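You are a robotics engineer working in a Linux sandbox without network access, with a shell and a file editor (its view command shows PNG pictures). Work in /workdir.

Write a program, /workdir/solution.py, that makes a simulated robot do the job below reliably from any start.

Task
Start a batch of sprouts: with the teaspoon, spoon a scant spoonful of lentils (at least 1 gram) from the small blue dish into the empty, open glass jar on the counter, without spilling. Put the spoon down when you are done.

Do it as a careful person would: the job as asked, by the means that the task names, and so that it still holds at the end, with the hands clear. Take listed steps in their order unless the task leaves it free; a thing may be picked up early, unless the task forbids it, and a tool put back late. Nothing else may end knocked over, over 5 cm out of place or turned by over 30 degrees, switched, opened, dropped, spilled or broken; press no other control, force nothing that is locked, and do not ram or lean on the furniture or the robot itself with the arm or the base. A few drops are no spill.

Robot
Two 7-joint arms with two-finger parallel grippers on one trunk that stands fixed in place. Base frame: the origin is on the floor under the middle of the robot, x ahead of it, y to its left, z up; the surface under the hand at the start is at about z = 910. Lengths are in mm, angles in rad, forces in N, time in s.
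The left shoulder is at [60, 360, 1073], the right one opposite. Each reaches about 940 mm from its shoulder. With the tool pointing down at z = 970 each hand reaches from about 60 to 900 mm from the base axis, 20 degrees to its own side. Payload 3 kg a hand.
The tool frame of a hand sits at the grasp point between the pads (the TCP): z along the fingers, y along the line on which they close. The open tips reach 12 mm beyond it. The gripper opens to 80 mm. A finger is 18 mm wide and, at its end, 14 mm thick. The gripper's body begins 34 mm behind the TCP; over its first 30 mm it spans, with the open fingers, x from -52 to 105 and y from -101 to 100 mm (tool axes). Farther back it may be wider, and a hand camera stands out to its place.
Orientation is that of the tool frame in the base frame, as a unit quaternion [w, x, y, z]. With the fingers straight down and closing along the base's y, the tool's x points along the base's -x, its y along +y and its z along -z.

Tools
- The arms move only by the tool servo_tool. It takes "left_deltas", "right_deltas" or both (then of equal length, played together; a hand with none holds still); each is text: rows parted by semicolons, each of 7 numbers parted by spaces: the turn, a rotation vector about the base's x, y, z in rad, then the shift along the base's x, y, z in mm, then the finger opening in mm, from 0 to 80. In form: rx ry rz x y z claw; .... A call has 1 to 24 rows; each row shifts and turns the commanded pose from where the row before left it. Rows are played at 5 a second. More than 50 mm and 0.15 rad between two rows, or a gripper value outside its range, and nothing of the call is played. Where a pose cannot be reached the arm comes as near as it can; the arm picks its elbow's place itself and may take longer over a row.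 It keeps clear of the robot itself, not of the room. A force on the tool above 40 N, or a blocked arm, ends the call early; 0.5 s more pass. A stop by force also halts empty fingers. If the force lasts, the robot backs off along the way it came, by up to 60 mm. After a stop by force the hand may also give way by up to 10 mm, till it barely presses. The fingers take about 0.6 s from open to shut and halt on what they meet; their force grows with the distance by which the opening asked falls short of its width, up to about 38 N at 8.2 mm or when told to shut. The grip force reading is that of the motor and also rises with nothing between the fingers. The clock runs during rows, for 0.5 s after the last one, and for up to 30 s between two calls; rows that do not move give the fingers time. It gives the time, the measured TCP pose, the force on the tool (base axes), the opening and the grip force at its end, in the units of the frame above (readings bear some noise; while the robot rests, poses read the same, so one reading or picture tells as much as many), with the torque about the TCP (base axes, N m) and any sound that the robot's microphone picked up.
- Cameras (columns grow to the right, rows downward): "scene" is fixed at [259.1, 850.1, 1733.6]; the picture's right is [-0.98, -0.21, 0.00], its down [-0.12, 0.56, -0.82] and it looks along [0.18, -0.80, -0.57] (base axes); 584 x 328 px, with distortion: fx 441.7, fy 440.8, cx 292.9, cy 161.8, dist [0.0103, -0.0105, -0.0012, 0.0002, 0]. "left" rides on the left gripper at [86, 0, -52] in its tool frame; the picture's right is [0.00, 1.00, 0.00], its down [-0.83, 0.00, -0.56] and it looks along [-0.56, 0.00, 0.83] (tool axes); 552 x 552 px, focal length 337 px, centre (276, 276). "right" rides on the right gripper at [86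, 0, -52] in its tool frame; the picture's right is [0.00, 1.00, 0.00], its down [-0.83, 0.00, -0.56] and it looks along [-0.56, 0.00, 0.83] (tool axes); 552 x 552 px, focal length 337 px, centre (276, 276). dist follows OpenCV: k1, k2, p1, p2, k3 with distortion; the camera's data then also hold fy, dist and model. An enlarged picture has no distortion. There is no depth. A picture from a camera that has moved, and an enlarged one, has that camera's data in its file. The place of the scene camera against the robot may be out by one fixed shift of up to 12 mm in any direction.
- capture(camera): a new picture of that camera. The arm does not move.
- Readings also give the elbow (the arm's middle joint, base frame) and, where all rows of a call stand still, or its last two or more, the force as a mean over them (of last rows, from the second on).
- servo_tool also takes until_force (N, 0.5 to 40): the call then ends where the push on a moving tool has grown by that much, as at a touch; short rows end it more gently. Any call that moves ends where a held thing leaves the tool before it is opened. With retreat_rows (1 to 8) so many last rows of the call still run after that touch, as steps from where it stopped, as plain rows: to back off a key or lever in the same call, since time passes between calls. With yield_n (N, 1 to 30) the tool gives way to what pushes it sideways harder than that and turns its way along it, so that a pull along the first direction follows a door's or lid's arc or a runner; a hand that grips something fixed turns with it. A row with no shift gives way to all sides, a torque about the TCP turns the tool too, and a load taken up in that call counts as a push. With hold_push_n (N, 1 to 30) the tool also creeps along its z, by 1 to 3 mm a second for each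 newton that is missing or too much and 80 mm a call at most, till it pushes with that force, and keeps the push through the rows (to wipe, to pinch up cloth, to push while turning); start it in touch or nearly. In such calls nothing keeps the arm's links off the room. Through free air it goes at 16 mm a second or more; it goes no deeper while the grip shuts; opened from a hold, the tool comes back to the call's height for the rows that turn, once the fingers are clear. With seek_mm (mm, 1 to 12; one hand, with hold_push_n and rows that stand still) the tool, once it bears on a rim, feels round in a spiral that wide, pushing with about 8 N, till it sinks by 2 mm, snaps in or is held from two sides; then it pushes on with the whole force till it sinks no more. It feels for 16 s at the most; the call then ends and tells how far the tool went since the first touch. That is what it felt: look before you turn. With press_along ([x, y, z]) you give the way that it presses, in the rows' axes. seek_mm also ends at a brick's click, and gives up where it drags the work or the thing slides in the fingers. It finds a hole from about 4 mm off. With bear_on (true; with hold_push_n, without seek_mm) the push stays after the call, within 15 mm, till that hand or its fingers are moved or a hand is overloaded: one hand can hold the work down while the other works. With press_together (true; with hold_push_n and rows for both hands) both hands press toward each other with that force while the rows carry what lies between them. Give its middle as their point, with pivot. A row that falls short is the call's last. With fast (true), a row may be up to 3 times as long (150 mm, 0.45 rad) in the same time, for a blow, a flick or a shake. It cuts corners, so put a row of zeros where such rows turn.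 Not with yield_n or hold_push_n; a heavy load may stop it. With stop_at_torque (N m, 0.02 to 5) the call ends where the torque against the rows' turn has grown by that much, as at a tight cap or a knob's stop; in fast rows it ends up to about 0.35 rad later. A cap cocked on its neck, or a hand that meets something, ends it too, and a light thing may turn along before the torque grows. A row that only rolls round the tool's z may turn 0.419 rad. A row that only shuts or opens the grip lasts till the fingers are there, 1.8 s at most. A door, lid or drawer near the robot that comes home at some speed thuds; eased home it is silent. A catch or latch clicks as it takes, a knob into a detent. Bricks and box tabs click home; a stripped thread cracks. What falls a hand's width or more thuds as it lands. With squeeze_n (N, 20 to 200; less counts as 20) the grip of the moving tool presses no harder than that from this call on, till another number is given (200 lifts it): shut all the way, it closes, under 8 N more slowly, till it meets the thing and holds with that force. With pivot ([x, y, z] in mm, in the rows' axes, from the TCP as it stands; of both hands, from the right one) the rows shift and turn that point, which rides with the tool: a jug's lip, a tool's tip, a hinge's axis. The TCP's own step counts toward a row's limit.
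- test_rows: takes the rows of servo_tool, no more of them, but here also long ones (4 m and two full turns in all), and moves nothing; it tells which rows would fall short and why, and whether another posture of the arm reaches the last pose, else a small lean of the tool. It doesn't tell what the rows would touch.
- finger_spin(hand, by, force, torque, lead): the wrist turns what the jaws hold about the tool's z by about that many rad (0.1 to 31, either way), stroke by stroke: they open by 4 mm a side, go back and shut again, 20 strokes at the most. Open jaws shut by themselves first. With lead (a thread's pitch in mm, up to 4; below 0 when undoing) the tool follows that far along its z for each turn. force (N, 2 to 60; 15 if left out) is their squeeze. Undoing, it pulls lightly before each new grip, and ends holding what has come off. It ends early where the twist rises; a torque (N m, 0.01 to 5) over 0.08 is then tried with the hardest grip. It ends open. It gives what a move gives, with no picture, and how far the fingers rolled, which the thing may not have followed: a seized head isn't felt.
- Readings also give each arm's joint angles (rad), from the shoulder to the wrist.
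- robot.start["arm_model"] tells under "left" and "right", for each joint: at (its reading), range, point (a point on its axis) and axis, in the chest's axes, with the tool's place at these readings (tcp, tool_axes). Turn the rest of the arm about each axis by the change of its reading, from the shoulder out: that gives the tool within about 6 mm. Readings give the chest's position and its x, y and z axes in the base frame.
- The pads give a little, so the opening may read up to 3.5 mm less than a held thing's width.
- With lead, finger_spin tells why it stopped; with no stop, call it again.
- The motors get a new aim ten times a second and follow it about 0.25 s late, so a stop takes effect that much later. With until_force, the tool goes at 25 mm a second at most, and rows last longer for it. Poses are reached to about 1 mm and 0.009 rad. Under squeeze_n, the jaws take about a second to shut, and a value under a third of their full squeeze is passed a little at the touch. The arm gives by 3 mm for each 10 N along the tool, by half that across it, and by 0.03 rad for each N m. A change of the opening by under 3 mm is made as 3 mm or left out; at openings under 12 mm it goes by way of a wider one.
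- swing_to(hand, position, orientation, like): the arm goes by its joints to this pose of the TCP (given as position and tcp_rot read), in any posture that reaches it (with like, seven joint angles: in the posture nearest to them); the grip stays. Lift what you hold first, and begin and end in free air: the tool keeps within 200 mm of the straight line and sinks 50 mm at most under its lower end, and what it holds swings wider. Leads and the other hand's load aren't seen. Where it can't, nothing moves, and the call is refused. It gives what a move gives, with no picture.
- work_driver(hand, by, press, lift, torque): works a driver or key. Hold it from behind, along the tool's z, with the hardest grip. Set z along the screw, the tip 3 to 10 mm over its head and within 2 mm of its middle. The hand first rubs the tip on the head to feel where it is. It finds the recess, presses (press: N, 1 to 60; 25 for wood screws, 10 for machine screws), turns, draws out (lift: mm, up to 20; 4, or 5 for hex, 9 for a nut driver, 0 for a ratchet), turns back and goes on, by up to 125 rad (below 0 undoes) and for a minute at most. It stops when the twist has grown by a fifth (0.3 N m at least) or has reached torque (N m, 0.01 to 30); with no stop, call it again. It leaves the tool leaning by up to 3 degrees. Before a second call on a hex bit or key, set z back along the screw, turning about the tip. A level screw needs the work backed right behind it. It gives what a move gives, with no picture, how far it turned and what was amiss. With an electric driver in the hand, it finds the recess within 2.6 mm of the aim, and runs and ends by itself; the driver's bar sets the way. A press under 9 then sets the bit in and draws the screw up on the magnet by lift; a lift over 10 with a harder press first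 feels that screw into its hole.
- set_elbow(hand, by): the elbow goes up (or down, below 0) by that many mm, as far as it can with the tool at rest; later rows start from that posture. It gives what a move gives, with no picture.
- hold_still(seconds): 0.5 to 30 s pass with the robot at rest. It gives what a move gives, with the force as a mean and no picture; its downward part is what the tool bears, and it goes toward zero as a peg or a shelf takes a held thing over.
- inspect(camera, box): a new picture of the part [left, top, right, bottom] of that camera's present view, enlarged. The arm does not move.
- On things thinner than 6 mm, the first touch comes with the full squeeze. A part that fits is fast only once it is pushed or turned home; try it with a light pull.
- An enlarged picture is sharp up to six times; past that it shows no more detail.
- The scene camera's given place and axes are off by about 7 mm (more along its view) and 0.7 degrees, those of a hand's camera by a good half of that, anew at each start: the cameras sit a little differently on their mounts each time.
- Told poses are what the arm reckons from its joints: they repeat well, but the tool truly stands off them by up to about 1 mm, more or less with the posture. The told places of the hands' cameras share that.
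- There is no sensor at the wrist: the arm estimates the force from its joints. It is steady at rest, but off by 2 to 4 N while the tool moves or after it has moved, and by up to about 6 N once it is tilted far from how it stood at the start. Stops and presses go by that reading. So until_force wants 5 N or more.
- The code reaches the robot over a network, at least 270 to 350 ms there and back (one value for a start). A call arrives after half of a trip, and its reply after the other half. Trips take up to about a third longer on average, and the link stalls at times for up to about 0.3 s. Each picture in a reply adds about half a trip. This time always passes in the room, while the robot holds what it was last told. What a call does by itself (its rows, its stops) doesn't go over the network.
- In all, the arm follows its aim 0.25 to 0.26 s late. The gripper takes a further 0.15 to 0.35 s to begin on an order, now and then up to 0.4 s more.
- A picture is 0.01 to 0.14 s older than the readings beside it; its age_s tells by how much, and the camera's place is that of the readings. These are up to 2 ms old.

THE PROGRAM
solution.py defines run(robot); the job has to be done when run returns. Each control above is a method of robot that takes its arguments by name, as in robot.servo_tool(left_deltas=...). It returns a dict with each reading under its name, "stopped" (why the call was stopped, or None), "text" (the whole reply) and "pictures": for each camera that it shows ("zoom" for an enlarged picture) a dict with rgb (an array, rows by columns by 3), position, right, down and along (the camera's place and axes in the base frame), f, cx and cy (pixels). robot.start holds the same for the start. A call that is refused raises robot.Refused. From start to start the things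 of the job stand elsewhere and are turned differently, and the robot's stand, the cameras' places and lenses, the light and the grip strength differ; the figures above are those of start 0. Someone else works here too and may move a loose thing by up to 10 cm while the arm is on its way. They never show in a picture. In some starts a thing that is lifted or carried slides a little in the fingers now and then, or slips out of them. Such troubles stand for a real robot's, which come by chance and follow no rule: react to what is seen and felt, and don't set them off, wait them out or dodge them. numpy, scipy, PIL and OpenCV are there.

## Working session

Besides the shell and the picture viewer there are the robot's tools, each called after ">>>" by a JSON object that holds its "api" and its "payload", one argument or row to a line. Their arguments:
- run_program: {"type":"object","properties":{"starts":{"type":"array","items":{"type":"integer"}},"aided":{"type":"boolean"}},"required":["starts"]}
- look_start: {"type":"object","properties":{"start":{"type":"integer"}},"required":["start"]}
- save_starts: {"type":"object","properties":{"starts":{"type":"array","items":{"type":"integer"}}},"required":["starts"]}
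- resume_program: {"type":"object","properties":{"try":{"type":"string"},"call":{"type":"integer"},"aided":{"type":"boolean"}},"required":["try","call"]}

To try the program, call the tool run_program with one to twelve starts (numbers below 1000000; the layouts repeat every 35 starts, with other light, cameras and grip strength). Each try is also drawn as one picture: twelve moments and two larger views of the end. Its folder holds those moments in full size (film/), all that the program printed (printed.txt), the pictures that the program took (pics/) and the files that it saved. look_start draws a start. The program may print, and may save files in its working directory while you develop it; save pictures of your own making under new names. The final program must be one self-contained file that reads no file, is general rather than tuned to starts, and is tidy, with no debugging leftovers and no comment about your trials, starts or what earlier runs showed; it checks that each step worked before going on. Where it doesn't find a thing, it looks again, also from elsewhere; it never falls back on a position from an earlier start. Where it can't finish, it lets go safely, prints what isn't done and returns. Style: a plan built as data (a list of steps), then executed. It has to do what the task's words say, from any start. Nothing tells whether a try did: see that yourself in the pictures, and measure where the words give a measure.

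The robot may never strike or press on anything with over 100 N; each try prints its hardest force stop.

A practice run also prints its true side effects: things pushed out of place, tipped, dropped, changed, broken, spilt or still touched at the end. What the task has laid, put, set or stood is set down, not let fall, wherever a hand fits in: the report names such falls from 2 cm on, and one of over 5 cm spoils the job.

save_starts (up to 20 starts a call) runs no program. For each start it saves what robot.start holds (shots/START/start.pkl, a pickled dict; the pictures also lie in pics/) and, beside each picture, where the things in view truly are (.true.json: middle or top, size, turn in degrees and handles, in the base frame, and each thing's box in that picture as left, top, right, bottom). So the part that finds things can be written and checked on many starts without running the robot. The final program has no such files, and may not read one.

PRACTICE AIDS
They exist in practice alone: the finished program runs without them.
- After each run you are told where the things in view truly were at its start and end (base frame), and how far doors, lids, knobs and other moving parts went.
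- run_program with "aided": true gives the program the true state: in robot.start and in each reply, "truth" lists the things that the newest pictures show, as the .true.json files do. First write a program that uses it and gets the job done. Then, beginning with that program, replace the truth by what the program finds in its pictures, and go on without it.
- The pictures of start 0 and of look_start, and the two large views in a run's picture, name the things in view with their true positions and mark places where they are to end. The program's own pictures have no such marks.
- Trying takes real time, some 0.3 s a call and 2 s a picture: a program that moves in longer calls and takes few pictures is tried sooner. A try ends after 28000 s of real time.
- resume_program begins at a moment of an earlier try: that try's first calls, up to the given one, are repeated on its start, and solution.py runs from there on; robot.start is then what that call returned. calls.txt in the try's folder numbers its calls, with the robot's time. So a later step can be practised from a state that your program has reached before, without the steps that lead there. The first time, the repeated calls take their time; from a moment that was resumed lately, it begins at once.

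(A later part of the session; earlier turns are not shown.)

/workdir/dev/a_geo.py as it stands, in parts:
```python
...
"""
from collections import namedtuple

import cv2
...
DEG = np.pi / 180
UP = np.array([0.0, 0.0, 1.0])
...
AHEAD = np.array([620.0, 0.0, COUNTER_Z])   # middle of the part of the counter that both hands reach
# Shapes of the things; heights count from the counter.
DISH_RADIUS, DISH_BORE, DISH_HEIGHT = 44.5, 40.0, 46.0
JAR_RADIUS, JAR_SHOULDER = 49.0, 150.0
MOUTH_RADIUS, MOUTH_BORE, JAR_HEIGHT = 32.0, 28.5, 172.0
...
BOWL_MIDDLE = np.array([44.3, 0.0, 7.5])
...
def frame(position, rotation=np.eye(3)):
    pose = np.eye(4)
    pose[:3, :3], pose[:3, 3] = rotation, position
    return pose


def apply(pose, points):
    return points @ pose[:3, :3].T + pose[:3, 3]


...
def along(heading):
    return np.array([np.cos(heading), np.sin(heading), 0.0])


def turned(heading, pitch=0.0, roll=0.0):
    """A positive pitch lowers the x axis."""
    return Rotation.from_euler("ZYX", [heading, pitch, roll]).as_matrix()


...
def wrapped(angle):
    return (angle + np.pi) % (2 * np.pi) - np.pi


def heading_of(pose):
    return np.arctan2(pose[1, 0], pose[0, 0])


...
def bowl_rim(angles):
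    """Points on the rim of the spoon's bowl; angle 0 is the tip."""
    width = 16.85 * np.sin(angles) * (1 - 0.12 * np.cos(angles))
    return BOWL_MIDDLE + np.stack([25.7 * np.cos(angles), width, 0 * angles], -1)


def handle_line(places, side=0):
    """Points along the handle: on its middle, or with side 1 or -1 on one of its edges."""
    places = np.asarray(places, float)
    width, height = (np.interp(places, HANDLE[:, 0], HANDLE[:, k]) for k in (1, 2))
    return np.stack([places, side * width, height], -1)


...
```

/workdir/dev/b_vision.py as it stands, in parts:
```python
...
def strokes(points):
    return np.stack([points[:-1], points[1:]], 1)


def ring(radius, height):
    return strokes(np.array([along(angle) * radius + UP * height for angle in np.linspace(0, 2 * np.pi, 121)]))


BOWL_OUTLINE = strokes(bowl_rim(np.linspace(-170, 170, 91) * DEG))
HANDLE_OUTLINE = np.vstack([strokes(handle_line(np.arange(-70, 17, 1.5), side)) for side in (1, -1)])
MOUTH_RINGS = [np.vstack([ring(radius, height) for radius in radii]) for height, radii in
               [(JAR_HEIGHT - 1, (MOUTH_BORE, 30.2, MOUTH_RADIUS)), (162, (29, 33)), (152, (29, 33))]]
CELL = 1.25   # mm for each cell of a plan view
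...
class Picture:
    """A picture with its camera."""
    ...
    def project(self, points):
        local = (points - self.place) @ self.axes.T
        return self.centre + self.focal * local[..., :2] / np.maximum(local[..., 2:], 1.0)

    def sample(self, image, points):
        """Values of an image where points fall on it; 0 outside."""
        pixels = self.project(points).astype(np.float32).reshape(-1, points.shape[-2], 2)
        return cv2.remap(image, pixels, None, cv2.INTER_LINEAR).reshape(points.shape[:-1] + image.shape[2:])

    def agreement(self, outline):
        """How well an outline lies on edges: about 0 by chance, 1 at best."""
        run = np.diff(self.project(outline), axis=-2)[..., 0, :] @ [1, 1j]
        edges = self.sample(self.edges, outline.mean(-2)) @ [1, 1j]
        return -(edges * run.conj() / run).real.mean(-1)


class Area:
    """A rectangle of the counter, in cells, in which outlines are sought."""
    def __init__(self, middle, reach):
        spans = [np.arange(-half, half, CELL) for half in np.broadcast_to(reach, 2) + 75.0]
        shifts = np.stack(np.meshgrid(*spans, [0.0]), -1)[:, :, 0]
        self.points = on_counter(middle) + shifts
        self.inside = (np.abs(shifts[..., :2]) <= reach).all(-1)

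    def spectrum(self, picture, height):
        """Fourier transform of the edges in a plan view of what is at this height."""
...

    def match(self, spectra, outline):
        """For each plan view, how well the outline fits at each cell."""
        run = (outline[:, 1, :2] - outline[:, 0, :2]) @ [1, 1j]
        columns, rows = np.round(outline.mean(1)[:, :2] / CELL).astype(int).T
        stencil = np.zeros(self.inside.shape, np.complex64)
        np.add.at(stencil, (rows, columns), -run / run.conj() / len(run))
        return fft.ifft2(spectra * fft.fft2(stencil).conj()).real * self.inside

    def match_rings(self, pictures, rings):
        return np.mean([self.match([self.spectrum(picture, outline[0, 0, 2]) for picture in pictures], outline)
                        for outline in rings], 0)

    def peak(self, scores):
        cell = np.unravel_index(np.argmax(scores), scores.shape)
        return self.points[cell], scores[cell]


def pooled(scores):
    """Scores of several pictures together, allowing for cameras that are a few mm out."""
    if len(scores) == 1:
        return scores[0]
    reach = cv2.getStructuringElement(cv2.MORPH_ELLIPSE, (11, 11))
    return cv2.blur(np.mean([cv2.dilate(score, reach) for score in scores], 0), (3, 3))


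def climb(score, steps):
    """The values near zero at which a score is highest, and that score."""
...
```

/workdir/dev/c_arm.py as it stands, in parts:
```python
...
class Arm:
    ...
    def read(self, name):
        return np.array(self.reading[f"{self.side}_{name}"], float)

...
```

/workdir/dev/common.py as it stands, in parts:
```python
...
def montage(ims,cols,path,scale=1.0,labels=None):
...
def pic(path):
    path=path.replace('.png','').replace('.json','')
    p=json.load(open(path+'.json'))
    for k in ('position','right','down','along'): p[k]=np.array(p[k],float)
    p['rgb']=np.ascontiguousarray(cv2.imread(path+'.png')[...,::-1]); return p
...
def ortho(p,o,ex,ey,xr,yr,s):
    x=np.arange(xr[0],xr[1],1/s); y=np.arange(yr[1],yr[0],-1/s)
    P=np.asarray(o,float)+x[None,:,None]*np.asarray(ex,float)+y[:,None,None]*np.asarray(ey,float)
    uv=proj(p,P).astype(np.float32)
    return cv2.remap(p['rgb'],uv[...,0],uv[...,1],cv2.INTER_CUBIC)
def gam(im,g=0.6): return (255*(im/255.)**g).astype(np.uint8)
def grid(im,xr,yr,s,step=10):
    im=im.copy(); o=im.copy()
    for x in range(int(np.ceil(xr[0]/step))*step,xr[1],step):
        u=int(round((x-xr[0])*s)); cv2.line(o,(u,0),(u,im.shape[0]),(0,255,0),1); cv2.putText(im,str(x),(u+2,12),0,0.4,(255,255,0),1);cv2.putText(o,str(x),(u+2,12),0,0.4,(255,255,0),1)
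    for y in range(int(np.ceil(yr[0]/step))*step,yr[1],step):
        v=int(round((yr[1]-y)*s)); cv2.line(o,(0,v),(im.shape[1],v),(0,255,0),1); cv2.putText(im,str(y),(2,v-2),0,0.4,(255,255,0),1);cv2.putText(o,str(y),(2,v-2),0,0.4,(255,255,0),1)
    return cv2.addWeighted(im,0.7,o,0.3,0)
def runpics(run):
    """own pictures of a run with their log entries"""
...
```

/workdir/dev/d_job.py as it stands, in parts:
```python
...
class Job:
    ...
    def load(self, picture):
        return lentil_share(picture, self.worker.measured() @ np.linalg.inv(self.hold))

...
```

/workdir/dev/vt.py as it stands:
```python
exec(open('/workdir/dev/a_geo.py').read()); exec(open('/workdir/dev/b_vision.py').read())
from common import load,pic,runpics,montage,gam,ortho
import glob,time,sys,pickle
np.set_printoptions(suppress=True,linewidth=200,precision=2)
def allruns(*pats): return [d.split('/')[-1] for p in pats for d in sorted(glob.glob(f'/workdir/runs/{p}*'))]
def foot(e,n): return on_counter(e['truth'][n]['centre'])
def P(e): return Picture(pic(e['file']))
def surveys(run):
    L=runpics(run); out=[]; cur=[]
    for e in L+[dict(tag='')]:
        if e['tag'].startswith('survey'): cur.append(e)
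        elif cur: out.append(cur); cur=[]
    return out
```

```bash
cd /workdir/dev; cat > calib.py <<'EOF'
from vt import *
from scipy.optimize import least_squares
import os
RB=42.8
def dish3(p,f0):
    A=Area(f0,15); f,s=A.peak(A.match_rings([p],[np.vstack([ring(45,46),ring(42.8,46),ring(40,46)])])[0])
    px=np.linalg.norm(p.place-f-UP*46)/p.focal; w=max(0.8,0.7*px)
    a,b=ring(RB+w,46)[:,0],ring(RB-w,46)[:,0]
    x,sc=climb(lambda d:(p.sample(p.blueness,a+f+d)-p.sample(p.blueness,b+f+d)).mean(),[1,1,2])
    return f+x,s,sc
def corrected(shot,c):
    shot=dict(shot); ax=np.array([shot['right'],shot['down'],shot['along']])
    shot['position']=shot['position']+c[:3]@ax; ax=Rotation.from_rotvec(c[3:]*DEG).as_matrix()@ax
    shot['right'],shot['down'],shot['along']=ax; return shot
def left(e): return e['args']['camera']=='left'
def calibrate(run):
    obs=[]
    for e in runpics(run):
        if not left(e) or e['call']!='capture' or 'lentil dish' not in e['seen']: continue
        p=P(e); f0=foot(e,'lentil dish'); uv=p.project(ring(45,46)[:,0]+f0)
        if uv.min()<0 or uv.max()>551 or not e['tag'].startswith(('survey','scoop','take','put')): continue
        f,s,sc=dish3(p,f0)
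        if s>0.4: obs.append((p,f,f0,np.linalg.norm(p.place-f-UP*46)))
    def res(c):
        o=[]
        for p,f,f0,d in obs:
            m=p.axes@(f+UP*46-p.place); t=Rotation.from_rotvec(c[3:]*DEG).as_matrix()@(p.axes@(f0+UP*46-p.place)-c[:3])
            r=m-t; u=m/d; ra=r@u; o.append(r-u*ra+u*ra*(1 if d<200 else 0.05))
        return np.r_[np.ravel(o),c[3:]*1.0,c[:3]*0.05]
    r=least_squares(res,np.zeros(6),loss='soft_l1'); return r.x,np.sqrt(np.mean(r.fun[:-6]**2)),len(obs)
CAL=pickle.load(open('cal.pkl','rb')) if os.path.exists('cal.pkl') else {}
def PC(e): return Picture(corrected(pic(e['file']),CAL[e['file'].split('/')[3]]))
if __name__=='__main__':
    for run in allruns(*sys.argv[1:]):
        c,rms,n=calibrate(run); CAL[run]=c; print(run,c,round(rms,2),n)
    pickle.dump(CAL,open('cal.pkl','wb')); C=np.array(list(CAL.values())); print(C.mean(0),C.std(0))
EOF
python3 calib.py 016 017
cat > t2.py <<'EOF'
from calib import *
rs=np.arange(20,56,0.5); zs=np.arange(180,-6,-1.0); U=ring(1,0)[::2]
G=U[None,None]*rs[None,:,None,None,None]+UP*zs[:,None,None,None,None]
acc={}
for run in allruns('017'):
    L=runpics(run); S=surveys(run)[0]; Pp=[e for e in L if e['tag'].startswith('pour')][:2]
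    for k,e in enumerate(S[:3]+Pp):
        p=PC(e); f=foot(e,'mason jar'); acc.setdefault(k,[]).append(np.array([p.agreement(g+f) for g in G]))
ims=[]
for k in acc:
    m=np.mean(acc[k],0); im=cv2.applyColorMap(np.clip(m/0.6*255,0,255).astype(np.uint8),cv2.COLORMAP_JET)[...,::-1]
    from common import grid
    ims.append(grid(cv2.resize(im,(36*5,186*5),interpolation=cv2.INTER_LINEAR),(20,56),(-5,181),5)); print(k,m.max())
montage(ims,5,'/tmp/m1.png')
EOF
python3 t2.py
```

```text
016_start14 [ 2.2  -4.31  2.61  0.31  0.49  0.67] 0.62 5
016_start33 [-4.35 -2.98  2.19  0.51  0.22  0.99] 0.51 7
017_start1 [ 3.27  3.72  7.63  0.49 -0.08  0.59] 0.45 16
017_start10 [-2.94 -3.85 -4.87  0.34 -0.19  2.22] 2.13 13
017_start12 [ 3.03  1.66  0.74  0.   -0.01 -0.34] 1.8 7
017_start16 [ 1.09 -2.68 -3.45  0.01 -0.08  0.23] 0.67 30
017_start19 [ 3.06 -1.54 -2.16  0.33 -0.17  0.13] 1.95 7
017_start22 [ 5.21 -3.37 -0.74  0.08 -0.04 -0.12] 0.66 20
017_start25 [-0.98 -0.99  7.41 -0.26  0.07  0.25] 0.46 14
017_start28 [-0.07 -1.53  4.44  0.25 -0.13  0.52] 0.62 7
017_start3 [-1.86 -2.33  1.   -0.15 -0.17  0.13] 0.52 11
017_start30 [ 0.35  0.01  6.7   0.2  -0.44  0.4 ] 0.66 7
017_start31 [-4.66 -3.15  4.48 -0.36 -0.48 -0.41] 0.54 14
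017_start6 [-0.12 -1.46  1.73 -0.12 -0.14 -0.17] 0.73 7
[ 0.23 -1.63  1.98  0.12 -0.08  0.36] [2.87 2.13 3.78 0.26 0.23 0.64]
0 0.37293510990529205
1 0.36365169715080126
2 0.36889957195646517
3 0.455014058417126
4 0.34930609635661475
```

View /tmp/m1.png

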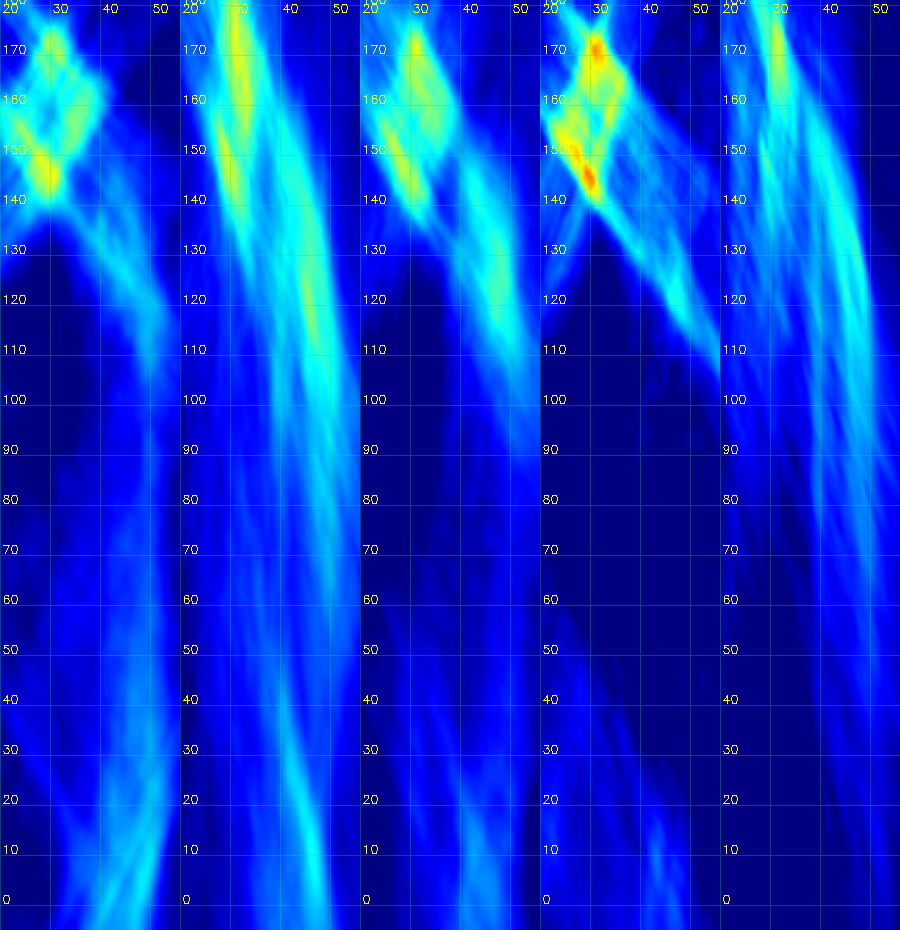

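```bash
cd /workdir/dev
python3 - <<'EOF'
v=open('b_vision.py').read()
i=v.index('MOUTH_RINGS'); j=v.index('CELL =')
v=v[:i]+'''RIM_RINGS = [np.vstack([ring(DISH_RADIUS, DISH_HEIGHT), ring(DISH_BORE, DISH_HEIGHT)])]
JAR_RINGS = [np.vstack([ring(radius + side, height) for side in (-1.2, 0, 1.2)])   # from the mouth down to the foot
             for radius, height in [(31, 171), (34, 158), (30, 145), (47, 122), (45, 4)]]

'''+v[j:]
v=v.replace('''        return np.mean([self.match([self.spectrum(picture, outline[0, 0, 2]) for picture in pictures], outline)
                        for outline in rings], 0)''','''        return jointly([self.match([self.spectrum(picture, outline[0, 0, 2]) for picture in pictures], outline)
                        for outline in rings])''')
v=v.replace('''def pooled(''','''def jointly(scores):
    """A mean that one high score cannot carry alone."""
    return np.exp(np.log(np.maximum(scores, 0) + 0.1).mean(0)) - 0.1


def pooled(''').replace('cv2.blur(np.mean([cv2.dilate(score, reach) for score in scores], 0), (3, 3))','cv2.blur(jointly([cv2.dilate(score, reach) for score in scores]), (5, 5))')
open('b_vision.py','w').write(v)
a=open('a_geo.py').read().replace('44.5, 40.0, 46.0','45.0, 40.0, 46.0').replace('49.0, 150.0','49.0, 142.0'); open('a_geo.py','w').write(a)
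EOF
cat > t1.py <<'EOF'
from vt import *
A=Area(AHEAD,(280,420))
def peaks(m,n=3,r=50):
    m=m.copy(); o=[]
    for k in range(n):
        p,s=A.peak(m); o.append((p,s)); m[np.linalg.norm(A.points-p,axis=-1)<r]=0
    return o
for run in allruns('016','017'):
  for S in surveys(run):
    pics=[P(e) for e in S]; t=time.time(); e=S[-1]
    def name(p):
        n=min(e['truth'],key=lambda n:np.linalg.norm(foot(e,n)-p)); return f"{n[:6]}{np.linalg.norm(foot(e,n)-p):.0f}"
    m=A.match_rings(pics,JAR_RINGS); o=run[9:]+' jar'
    for p,s in peaks(pooled(m),3,80): o+=f' {name(p)}:{s:.2f}'
    sp=np.array([A.spectrum(p,7) for p in pics]); best=0; H=0
    for h in np.arange(0,360,3):
        R=turned(h*DEG); m=pooled(jointly([A.match(sp,q@R.T) for q in (BOWL_OUTLINE,HANDLE_OUTLINE)]))
        H=np.where(m>best,h,H); best=np.maximum(m,best)
    o+=f" | dh {wrapped((H.flat[best.argmax()]-e['truth']['teaspoon']['yaw'])*DEG)/DEG:.0f}"
    for p,s in peaks(best,2,25): o+=f' {name(p)}:{s:.2f}'
    print(o,round(time.time()-t))
EOF
python3 t1.py
```

```text
14 jar mason 2:0.35 lentil4:0.12 radish82:0.10 | dh -2 teaspo3:0.44 measur100:0.42 12
33 jar mason 6:0.31 lentil75:0.10 radish96:0.09 | dh -3 teaspo2:0.38 kitche87:0.35 11
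1 jar mason 5:0.38 lentil15:0.13 mesh l123:0.09 | dh -3 teaspo1:0.45 kitche80:0.35 12
1 jar mason 4:0.38 lentil13:0.13 mesh l124:0.09 | dh -3 teaspo6:0.44 kitche83:0.36 11
1 jar mason 4:0.38 lentil15:0.13 mesh l123:0.10 | dh -21 kitche84:0.38 kitche78:0.37 12
1 jar mason 4:0.38 lentil15:0.13 mason 126:0.09 | dh -18 radish89:0.38 kitche80:0.36 12
10 jar mason 6:0.29 lentil14:0.10 teaspo76:0.09 | dh 1 teaspo5:0.59 mesh l107:0.43 12
10 jar mason 4:0.30 lentil80:0.10 radish79:0.09 | dh -2 teaspo2:0.44 measur97:0.43 12
12 jar mason 1:0.30 lentil23:0.12 teaspo95:0.09 | dh 1 teaspo2:0.58 lentil57:0.42 12
16 jar mason 4:0.34 lentil16:0.13 radish69:0.11 | dh 2 teaspo3:0.56 mesh l107:0.46 12
16 jar mason 4:0.35 lentil10:0.13 lentil96:0.10 | dh 0 teaspo2:0.53 measur100:0.47 12
16 jar mason 4:0.35 lentil7:0.13 radish71:0.10 | dh 0 teaspo3:0.60 measur100:0.46 12
16 jar mason 4:0.34 lentil9:0.13 lentil95:0.10 | dh -116 measur100:0.46 teaspo2:0.44 12
16 jar mason 4:0.35 lentil15:0.13 lentil96:0.10 | dh -116 measur100:0.47 teaspo2:0.43 12
16 jar mason 4:0.33 lentil19:0.13 lentil95:0.10 | dh -116 measur100:0.46 teaspo1:0.43 11
16 jar mason 4:0.34 lentil8:0.12 lentil97:0.10 | dh -117 measur100:0.47 kitche83:0.44 11
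19 jar mason 3:0.27 lentil14:0.14 radish60:0.10 | dh 0 teaspo1:0.37 measur104:0.37 10
22 jar mason 1:0.32 lentil8:0.11 radish58:0.11 | dh -96 measur100:0.41 teaspo4:0.41 10
22 jar mason 1:0.31 lentil10:0.12 radish59:0.11 | dh -89 measur101:0.41 teaspo5:0.38 10
22 jar mason 1:0.31 lentil10:0.12 radish56:0.10 | dh -89 measur100:0.42 radish98:0.37 10
22 jar mason 1:0.31 lentil11:0.12 radish59:0.11 | dh -129 measur100:0.42 teaspo3:0.42 9
25 jar mason 4:0.33 lentil2:0.16 mason 91:0.11 | dh -1 teaspo7:0.47 mesh l114:0.46 9
25 jar mason 4:0.32 lentil1:0.16 radish78:0.11 | dh -3 teaspo7:0.47 measur97:0.46 9
28 jar mason 3:0.29 lentil7:0.13 lentil84:0.11 | dh -1 teaspo5:0.54 mesh l110:0.48 9
3 jar mason 4:0.39 lentil51:0.10 teaspo59:0.10 | dh -2 teaspo5:0.54 teaspo191:0.40 9
3 jar mason 4:0.38 lentil40:0.10 radish106:0.10 | dh 2 teaspo6:0.46 kitche71:0.39 9
30 jar mason 4:0.33 lentil4:0.16 teaspo63:0.12 | dh -81 mesh l110:0.48 radish95:0.45 10
31 jar mason 4:0.35 lentil25:0.11 mason 84:0.09 | dh -1 teaspo8:0.50 mesh l53:0.35 10
31 jar mason 4:0.35 lentil19:0.11 mason 84:0.09 | dh -2 teaspo7:0.44 mesh l54:0.35 10
31 jar mason 5:0.34 lentil10:0.10 mason 84:0.10 | dh -2 teaspo7:0.47 mesh l48:0.37 9
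6 jar mason 1:0.38 lentil5:0.16 mason 99:0.09 | dh -3 teaspo4:0.47 mesh l107:0.41 8
```

```bash
cd /workdir/dev; cat > t3.py <<'EOF'
from vt import *
ims=[]
for run,k in (('017_start1',2),('017_start22',2),('017_start30',0),('017_start19',0),('016_start33',0)):
    S=surveys(run)[k]; L=runpics(run); i=[e['file'] for e in L].index(S[-1]['file'])
    for e in S+L[i+1:i+3]:
        h=e['truth']['teaspoon']['yaw']*DEG
        ims.append(gam(ortho(pic(e['file']),foot(e,'teaspoon')+UP*7,along(h),along(h+np.pi/2),(-90,90),(-45,45),1.9),0.7))
montage(ims,5,'/tmp/m1.png')
EOF
python3 t3.py
```

```text
(no output)
```

View /tmp/m1.png

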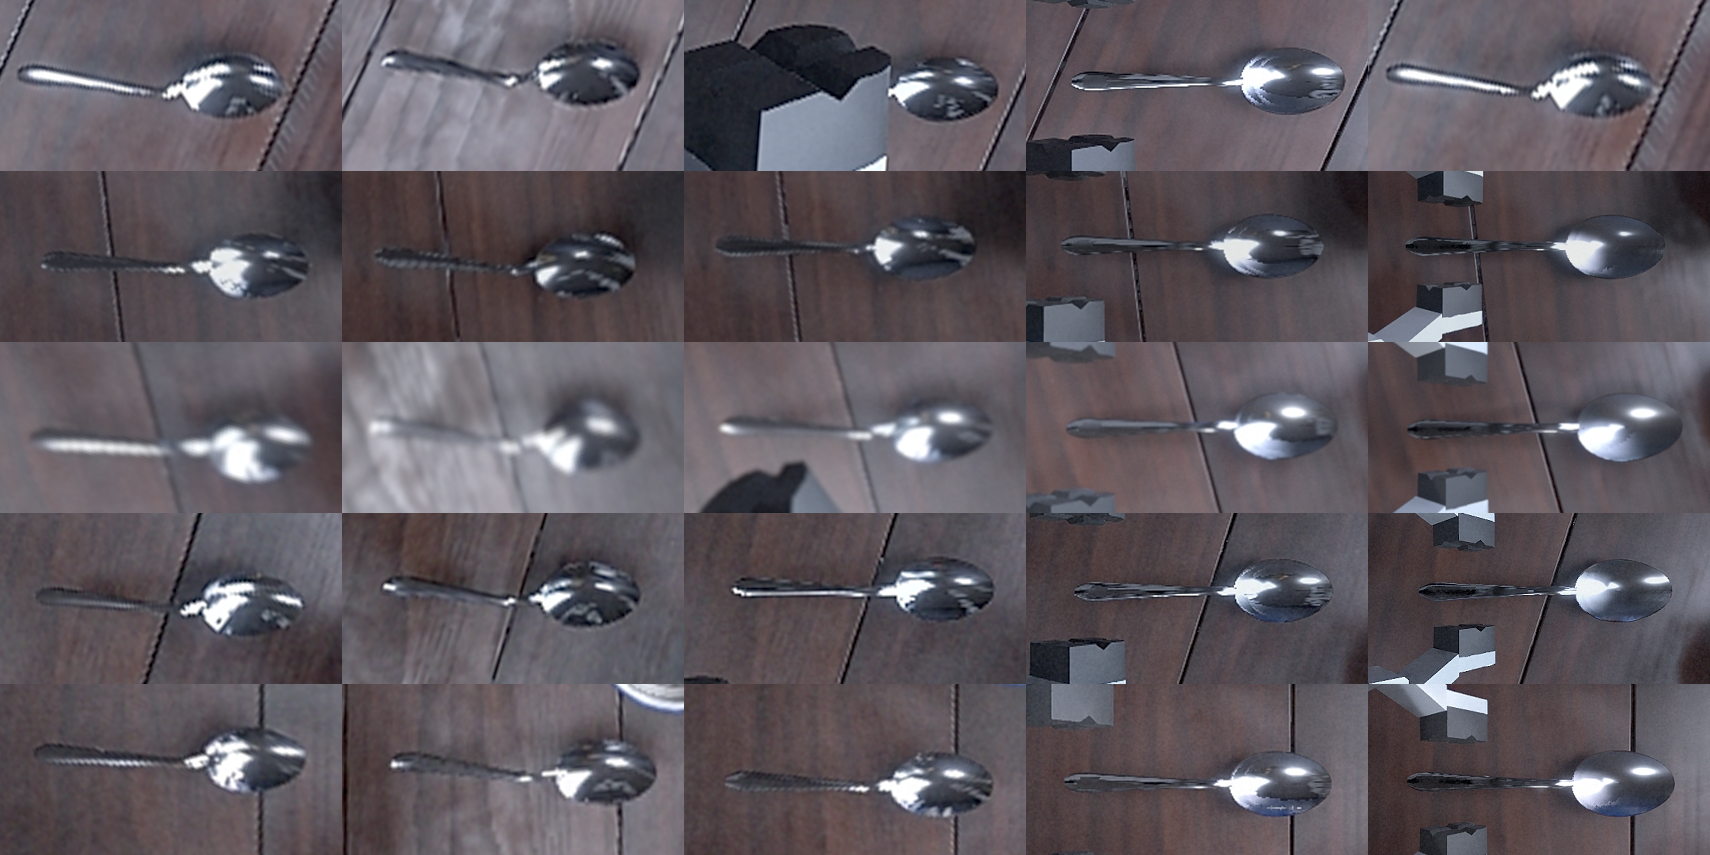

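```bash
cd /workdir/dev; python3 - <<'EOF'
v=open('b_vision.py').read()
i=v.index('BOWL_OUTLINE'); j=v.index('RIM_RINGS')
v=v[:i]+'''def handle_edges(start, end, margin=0.0):
    places = np.arange(start, end, 1.5)
    return np.vstack([strokes(handle_line(places, side) + [0, side * margin, 0]) for side in (1, -1)])


BOWL_OUTLINE = strokes(bowl_rim(np.linspace(-170, 170, 91) * DEG))
SPOON_PARTS = [   # each with a halo where a free-lying spoon has no such edges
    (BOWL_OUTLINE, BOWL_MIDDLE + (BOWL_OUTLINE[3:-3] - BOWL_MIDDLE) * [1.35, 1.5, 1]),
    (handle_edges(-70, 17), np.vstack([handle_edges(-70, 0, 10)[::2], handle_edges(-125, -82)]))]
'''+v[j:]
v=v.replace('''        spans = [np.arange(-half, half, CELL) for half in np.broadcast_to(reach, 2) + 75.0]
''','''        sizes = [fft.next_fast_len(int(2 * (half + 100) / CELL)) for half in np.broadcast_to(reach, 2)]
        spans = [(np.arange(size) - size // 2) * CELL for size in sizes]
''')
i=v.index('    def match(self'); j=v.index('    def match_rings')
v=v[:i]+'''    def match(self, spectra, outline, *halos):
        """For each plan view, how much better the outline fits at each cell than its halo."""
        stencil = np.zeros(self.inside.shape, np.complex64)
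        for part, sign in zip((outline, *halos), (1, -1)):
            run = (part[:, 1, :2] - part[:, 0, :2]) @ [1, 1j]
            columns, rows = np.round(part.mean(1)[:, :2] / CELL).astype(int).T
            np.add.at(stencil, (rows, columns), -sign * run / run.conj() / len(run))
        return fft.ifft2(spectra * fft.fft2(stencil).conj()).real * self.inside

'''+v[j:]
v+='''def spoon_score(picture, spoon):
    return jointly([picture.agreement(apply(spoon, outline)) - max(picture.agreement(apply(spoon, halo)), 0)
                    for outline, halo in SPOON_PARTS])


def settle_spoon(picture, guess):
    """The best place for a lying spoon near a guess, and its score."""
    def moved(values):
        return guess @ frame([values[0], values[1], 0], turned(values[2] * DEG))

    start = max(product(range(-9, 10, 3), range(-8, 9, 2), (-4, 0, 4)), key=lambda v: spoon_score(picture, moved(v)))
    values, score = climb(lambda values: spoon_score(picture, moved(start + values)), [1.5, 1, 1.5])
    return moved(start + values), score


def spoon_guesses(pictures, area, headings, count):
    spectra = np.array([area.spectrum(picture, 7) for picture in pictures])
    best, best_heading = 0.0, 0.0
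    for heading in headings:
        turn = turned(heading).T
        scores = pooled(jointly([area.match(spectra, outline @ turn, halo @ turn) for outline, halo in SPOON_PARTS]))
        best, best_heading = np.maximum(scores, best), np.where(scores > best, heading, best_heading)
    for _ in range(count):
        place, score = area.peak(best)
        yield frame(place, turned(best_heading.flat[best.argmax()])),score
        best[np.linalg.norm(area.points - place, axis=-1) < 30] = 0


'''
open('b_vision.py','w').write(v)
a=open('a_geo.py').read().replace('from collections import namedtuple','from collections import namedtuple\nfrom itertools import product'); open('a_geo.py','w').write(a)
EOF
cat > t1.py <<'EOF'
from vt import *
from multiprocessing import Pool
A=Area(AHEAD,(250,420))
def one(S):
    cv2.setNumThreads(0)
    pics=[P(e) for e in S]; t=time.time(); e=S[-1]; T=[];F=[]
    for k,(g,s) in enumerate(spoon_guesses(pics,A,np.arange(0,360,4)*DEG,8)):
        sc=[settle_spoon(p,g)[1] for p in pics]
        (T if np.linalg.norm(g[:3,3]-foot(e,'teaspoon'))<15 else F).append((jointly(sc),k,s,np.array(sc),g[:2,3].round()))
    f=max(F,key=lambda a:a[0])
    return e['file'].split('/')[3][9:]+(' true %.2f #%d %.2f %s'%T[0][:4] if T else ' MISS')+' false %.2f #%d %.2f %s %s'%f+f' {time.time()-t:.0f}s'
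with Pool(2) as p:
    for o in p.imap(one,[S for run in allruns('016','017') for S in surveys(run)[::2]]): print(o.replace('0.','.'))
EOF
export OMP_NUM_THREADS=1; python3 t1.py
```

```text
14 true .39 #0 .44 [.44 .39 .34] false .38 #3 .38 [.4  .35 .38] [ 678. -339.] 7s
33 true .40 #0 .42 [.43 .39 .37] false .35 #2 .35 [.38 .39 .29] [ 744. -231.] 7s
1 true .35 #0 .40 [.36 .35 .35] false .35 #2 .34 [.42 .35 .29] [ 715. -286.] 8s
1 true .31 #3 .32 [.34 .42 .21] false .33 #0 .35 [.38 .33 .3 ] [ 724. -285.] 7s
10 true .50 #0 .56 [.51 .48 .51] false .28 #1 .33 [.28 .32 .25] [778. -54.] 7s
12 true .46 #0 .51 [.45 .48 .45] false .27 #2 .33 [.27 .28 .27] [825. -4.] 7s
16 true .50 #0 .52 [.56 .49 .47] false .37 #1 .39 [.39 .36 .37] [ 742. -282.] 7s
16 true .48 #0 .60 [.54 .47 .45] false .36 #1 .38 [.36 .36 .35] [ 754. -284.] 7s
16 true .37 #0 .47 [.38 .32 .43] false .32 #2 .37 [.29 .3  .38] [ 755. -282.] 7s
16 true .36 #2 .37 [.43 .32 .34] false .35 #0 .39 [.36 .35 .34] [ 754. -282.] 7s
19 true .34 #0 .39 [.29 .28 .46] false .32 #3 .32 [.31 .33 .31] [724.  58.] 8s
22 true .44 #0 .43 [.54 .36 .43] false .30 #2 .35 [.36 .4  .17] [ 74. -229.] 8s
22 true .38 #0 .41 [.44 .34 .35] false .29 #3 .34 [.3  .29 .29] [842.  55.] 8s
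25 true .41 #0 .43 [.45 .35 .43] false .34 #4 .37 [.41 .32 .29] [856. -39.] 8s
28 true .45 #0 .49 [.5  .43 .43] false .34 #2 .40 [.34 .35 .34] [851. -45.] 8s
3 true .45 #0 .46 [.57 .32 .48] false .37 #2 .41 [.33 .39 .38] [ 805. -238.] 8s
30 true .39 #0 .44 [.55 .33 .33] false .35 #2 .40 [.38 .34 .34] [852. -4.] 9s
31 true .36 #0 .46 [.38 .4  .32] false .34 #4 .32 [.37 .4  .26] [ 701. -345.] 9s
31 true .41 #0 .41 [.37 .47 .4 ] false .33 #4 .31 [.32 .35 .33] [772. 145.] 9s
6 true .41 #0 .52 [.41 .39 .42] false .32 #1 .37 [.34 .39 .26] [ 79. -281.] 8s
```

```bash
cd /workdir/dev; cat > t4.py <<'EOF'
from vt import *
from multiprocessing import Pool
A=Area(AHEAD,(250,420))
def one(S):
    cv2.setNumThreads(0)
    pics=[P(e) for e in S]; e=S[-1]; out=[]
    area=A if len(S)>1 else Area(foot(e,'teaspoon'),150)
    for k,(g,s) in enumerate(spoon_guesses(pics,area,np.arange(0,360,4)*DEG,10 if len(S)>1 else 4)):
        ok=np.linalg.norm(g[:3,3]-foot(e,'teaspoon'))<15 and abs(wrapped(heading_of(g)-e['truth']['teaspoon']['yaw']*DEG))<0.2
        out.append((ok,s,[settle_spoon(p,g)[0] for p in pics]))
    return S,out
J=[S for run in allruns('016','017') for S in surveys(run)]+[[e] for run in allruns('016','017') for e in runpics(run) if e['tag'].endswith(('grasp','lay'))]
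with Pool(2) as p: R=p.map(one,J,1)
pickle.dump(R,open('/tmp/cand.pkl','wb')); print(len(R),sum(not any(o[0] for o in out) for S,out in R))
EOF
export OMP_NUM_THREADS=1; time python3 t4.py
cat > t5.py <<'EOF'
from vt import *
R=pickle.load(open('/tmp/cand.pkl','rb'))
B=BOWL_OUTLINE; inner=np.vstack([BOWL_MIDDLE+(bowl_rim(np.arange(0,360,10)*DEG)-BOWL_MIDDLE)*k for k in (.2,.4,.6,.8)])
bh,hh=SPOON_PARTS[0][1],SPOON_PARTS[1][1]
def feats(p,S):
    ag=lambda o:p.agreement(apply(S,o)); en=lambda pts:np.linalg.norm(p.sample(p.edges,apply(S,pts)),axis=-1).mean()
    lg=lambda pts:np.log(p.sample(p.rgb,apply(S,pts))+25.0)
    q=[ag(B[i:i+18]) for i in range(0,90,18)]
    l,r=(lg(handle_line(np.arange(-70,10,2),s)+[0,s*8,0]) for s in (1,-1)); ring_=lg(bh[:,0]); allh=np.vstack([l,r,ring_])
    return [ag(B),jointly(q),min(q),ag(SPOON_PARTS[1][0]),ag(bh),ag(hh),en(bh[:,0]),en(hh[:,0]),en(inner),np.abs(l-r).mean(),allh.mean(1).std(),np.percentile(lg(inner).mean(1),90)-np.median(ring_.mean(1))]
D=[]
for n,(S,out) in enumerate(R):
    pics=[P(e) for e in S]
    for ok,s,poses in out: D.append((n,len(S),ok,s,np.array([feats(p,g) for p,g in zip(pics,poses)])))
pickle.dump(D,open('/tmp/feat.pkl','wb'))
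names='bowl jq minq handle bhalo hhalo en_bh en_hh en_in lr std glint'.split()
for nv in (3,1):
    for ok in (True,False):
        F=np.array([d[4].mean(0) for d in D if d[1]==nv and d[2]==ok]); print(nv,ok,len(F))
        for q in (0,5,50,95,100): print('  ',q,' '.join(f'{n}={v:.2f}' for n,v in zip(names,np.percentile(F,q,0))).replace('0.','.'))
EOF
python3 t5.py
```

```text
125 4
3 True 31
   0 bowl=.32 jq=.29 minq=.05 handle=.34 bhalo=-.02 hhalo=-.12 en_bh=.22 en_hh=.16 en_in=.53 lr=.05 std=.11 glint=.43
   5 bowl=.37 jq=.32 minq=.07 handle=.37 bhalo=-.01 hhalo=-.10 en_bh=.23 en_hh=.17 en_in=.54 lr=.07 std=.12 glint=.54
   50 bowl=.43 jq=.40 minq=.21 handle=.45 bhalo=.05 hhalo=-.04 en_bh=.27 en_hh=.21 en_in=.57 lr=.13 std=.15 glint=.84
   95 bowl=.48 jq=.46 minq=.33 handle=.63 bhalo=.14 hhalo=.05 en_bh=.32 en_hh=.34 en_in=.62 lr=.32 std=.28 glint=1.08
   100 bowl=.49 jq=.47 minq=.36 handle=.70 bhalo=.15 hhalo=.06 en_bh=.36 en_hh=.42 en_in=.63 lr=.45 std=.41 glint=1.19
3 False 279
   0 bowl=.02 jq=.07 minq=-.33 handle=.01 bhalo=-.15 hhalo=-.20 en_bh=.21 en_hh=.12 en_in=.17 lr=.06 std=.13 glint=-.41
   5 bowl=.11 jq=.10 minq=-.21 handle=.24 bhalo=-.09 hhalo=-.11 en_bh=.25 en_hh=.18 en_in=.24 lr=.09 std=.23 glint=-.03
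   50 bowl=.21 jq=.17 minq=-.07 handle=.41 bhalo=-.02 hhalo=.01 en_bh=.38 en_hh=.32 en_in=.43 lr=.23 std=.37 glint=.23
   95 bowl=.31 jq=.24 minq=.03 handle=.62 bhalo=.03 hhalo=.14 en_bh=.48 en_hh=.42 en_in=.54 lr=1.10 std=.60 glint=.87
   100 bowl=.36 jq=.29 minq=.08 handle=.67 bhalo=.06 hhalo=.28 en_bh=.55 en_hh=.52 en_in=.58 lr=1.44 std=.66 glint=1.29
1 True 90
   0 bowl=.20 jq=.16 minq=-.30 handle=.30 bhalo=-.06 hhalo=-.15 en_bh=.05 en_hh=.05 en_in=.16 lr=.03 std=.07 glint=.10
   5 bowl=.32 jq=.24 minq=-.18 handle=.42 bhalo=-.05 hhalo=-.12 en_bh=.16 en_hh=.10 en_in=.38 lr=.04 std=.11 glint=.40
   50 bowl=.46 jq=.42 minq=.16 handle=.54 bhalo=.02 hhalo=-.04 en_bh=.20 en_hh=.17 en_in=.47 lr=.08 std=.16 glint=.94
   95 bowl=.64 jq=.64 minq=.54 handle=.67 bhalo=.11 hhalo=.02 en_bh=.30 en_hh=.27 en_in=.54 lr=.18 std=.30 glint=1.25
   100 bowl=.70 jq=.70 minq=.63 handle=.72 bhalo=.15 hhalo=.06 en_bh=.39 en_hh=.36 en_in=.57 lr=.51 std=.59 glint=1.35
1 False 286
   0 bowl=.04 jq=.04 minq=-.32 handle=.08 bhalo=-.15 hhalo=-.21 en_bh=.10 en_hh=.04 en_in=.05 lr=.03 std=.10 glint=-.76
   5 bowl=.11 jq=.08 minq=-.14 handle=.16 bhalo=-.09 hhalo=-.13 en_bh=.19 en_hh=.06 en_in=.15 lr=.08 std=.24 glint=-.16
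   50 bowl=.20 jq=.15 minq=-.03 handle=.33 bhalo=-.04 hhalo=-.01 en_bh=.28 en_hh=.19 en_in=.26 lr=.52 std=.46 glint=.14
   95 bowl=.34 jq=.30 minq=.13 handle=.49 bhalo=.01 hhalo=.05 en_bh=.41 en_hh=.37 en_in=.44 lr=1.35 std=.63 glint=1.31
   100 bowl=.44 jq=.41 minq=.28 handle=.61 bhalo=.09 hhalo=.14 en_bh=.49 en_hh=.52 en_in=.56 lr=1.46 std=.84 glint=2.42
real	3m12.715s
user	5m41.159s
sys	0m36.560s
```

```bash
cd /workdir/dev; cat > t6.py <<'EOF'
from vt import *
D=pickle.load(open('/tmp/feat.pkl','rb')); R=pickle.load(open('/tmp/cand.pkl','rb'))
names='bowl jq minq handle bhalo hhalo en_bh en_hh en_in lr std glint'.split()
for f in ['jointly([jq,handle-hhalo,en_in-en_bh])','jointly([jq,handle-hhalo,en_in-en_bh])-0.3*std','jointly([jq,handle,en_in-en_bh])-0.3*std','jointly([bowl,handle,en_in])-0.4*std','jointly([jq,handle,en_in])-0.3*std']:
    print(f)
    for nv in (3,1):
        sc=[(eval(f,globals(),dict(zip(names,d[4].T))).mean(),d[2],d[0]) for d in D if d[1]==nv]
        T=sorted((s,n) for s,ok,n in sc if ok); F=sorted((s,n) for s,ok,n in sc if not ok)
        print('  ',nv,np.array([t[0] for t in T[:7]]),np.array([t[0] for t in F[-7:]]),'margin',np.array(sorted(s-max([x for x,m in F if m==n]) for s,n in T)[:4]))
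ims=[]
for s,n in T[:5]+F[-5:]:
    S,out=R[n]; p=P(S[0]); im=gam(p.rgb,0.7)
    for (ok,_,poses),d in zip(out,[d for d in D if d[0]==n]):
        if abs(eval(f,globals(),dict(zip(names,d[4].T))).mean()-s)<1e-9:
            for uv in p.project(apply(poses[0],np.vstack([q[0][:,0] for q in SPOON_PARTS]))): cv2.circle(im,tuple(int(x) for x in uv),1,(0,255,0) if ok else (255,0,0),-1)
    ims.append(im)
montage(ims,5,'/tmp/m1.png',0.55)
EOF
python3 t6.py
```

```text
jointly([jq,handle-hhalo,en_in-en_bh])
   3 [0.31 0.32 0.32 0.33 0.33 0.34 0.35] [0.26 0.26 0.26 0.26 0.26 0.27 0.28] margin [0.06 0.08 0.08 0.08]
   1 [0.18 0.23 0.26 0.28 0.3  0.3  0.31] [0.24 0.25 0.27 0.28 0.3  0.3  0.34] margin [0.03 0.07 0.09 0.11]
jointly([jq,handle-hhalo,en_in-en_bh])-0.3*std
   3 [0.22 0.24 0.25 0.25 0.28 0.28 0.3 ] [0.17 0.18 0.18 0.18 0.18 0.19 0.2 ] margin [0.11 0.13 0.14 0.15]
   1 [0.12 0.13 0.16 0.18 0.19 0.23 0.24] [0.15 0.15 0.16 0.16 0.17 0.2  0.3 ] margin [0.03 0.08 0.08 0.1 ]
jointly([jq,handle,en_in-en_bh])-0.3*std
   3 [0.21 0.24 0.24 0.25 0.28 0.3  0.3 ] [0.18 0.18 0.18 0.18 0.19 0.19 0.2 ] margin [0.08 0.11 0.13 0.13]
   1 [0.11 0.13 0.16 0.18 0.18 0.23 0.23] [0.15 0.16 0.16 0.17 0.18 0.2  0.28] margin [0.04 0.07 0.09 0.09]
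jointly([bowl,handle,en_in])-0.4*std
   3 [0.31 0.33 0.33 0.34 0.35 0.37 0.37] [0.28 0.29 0.29 0.29 0.3  0.3  0.31] margin [0.09 0.1  0.1  0.12]
   1 [0.14 0.2  0.23 0.28 0.3  0.32 0.33] [0.24 0.25 0.28 0.28 0.28 0.28 0.38] margin [-0.04 -0.03  0.07  0.09]
jointly([jq,handle,en_in])-0.3*std
   3 [0.34 0.34 0.34 0.35 0.35 0.38 0.38] [0.28 0.28 0.29 0.29 0.29 0.3  0.31] margin [0.1 0.1 0.1 0.1]
   1 [0.14 0.23 0.25 0.27 0.3  0.3  0.31] [0.27 0.27 0.27 0.27 0.29 0.31 0.36] margin [-0.05 -0.01  0.04  0.05]
```

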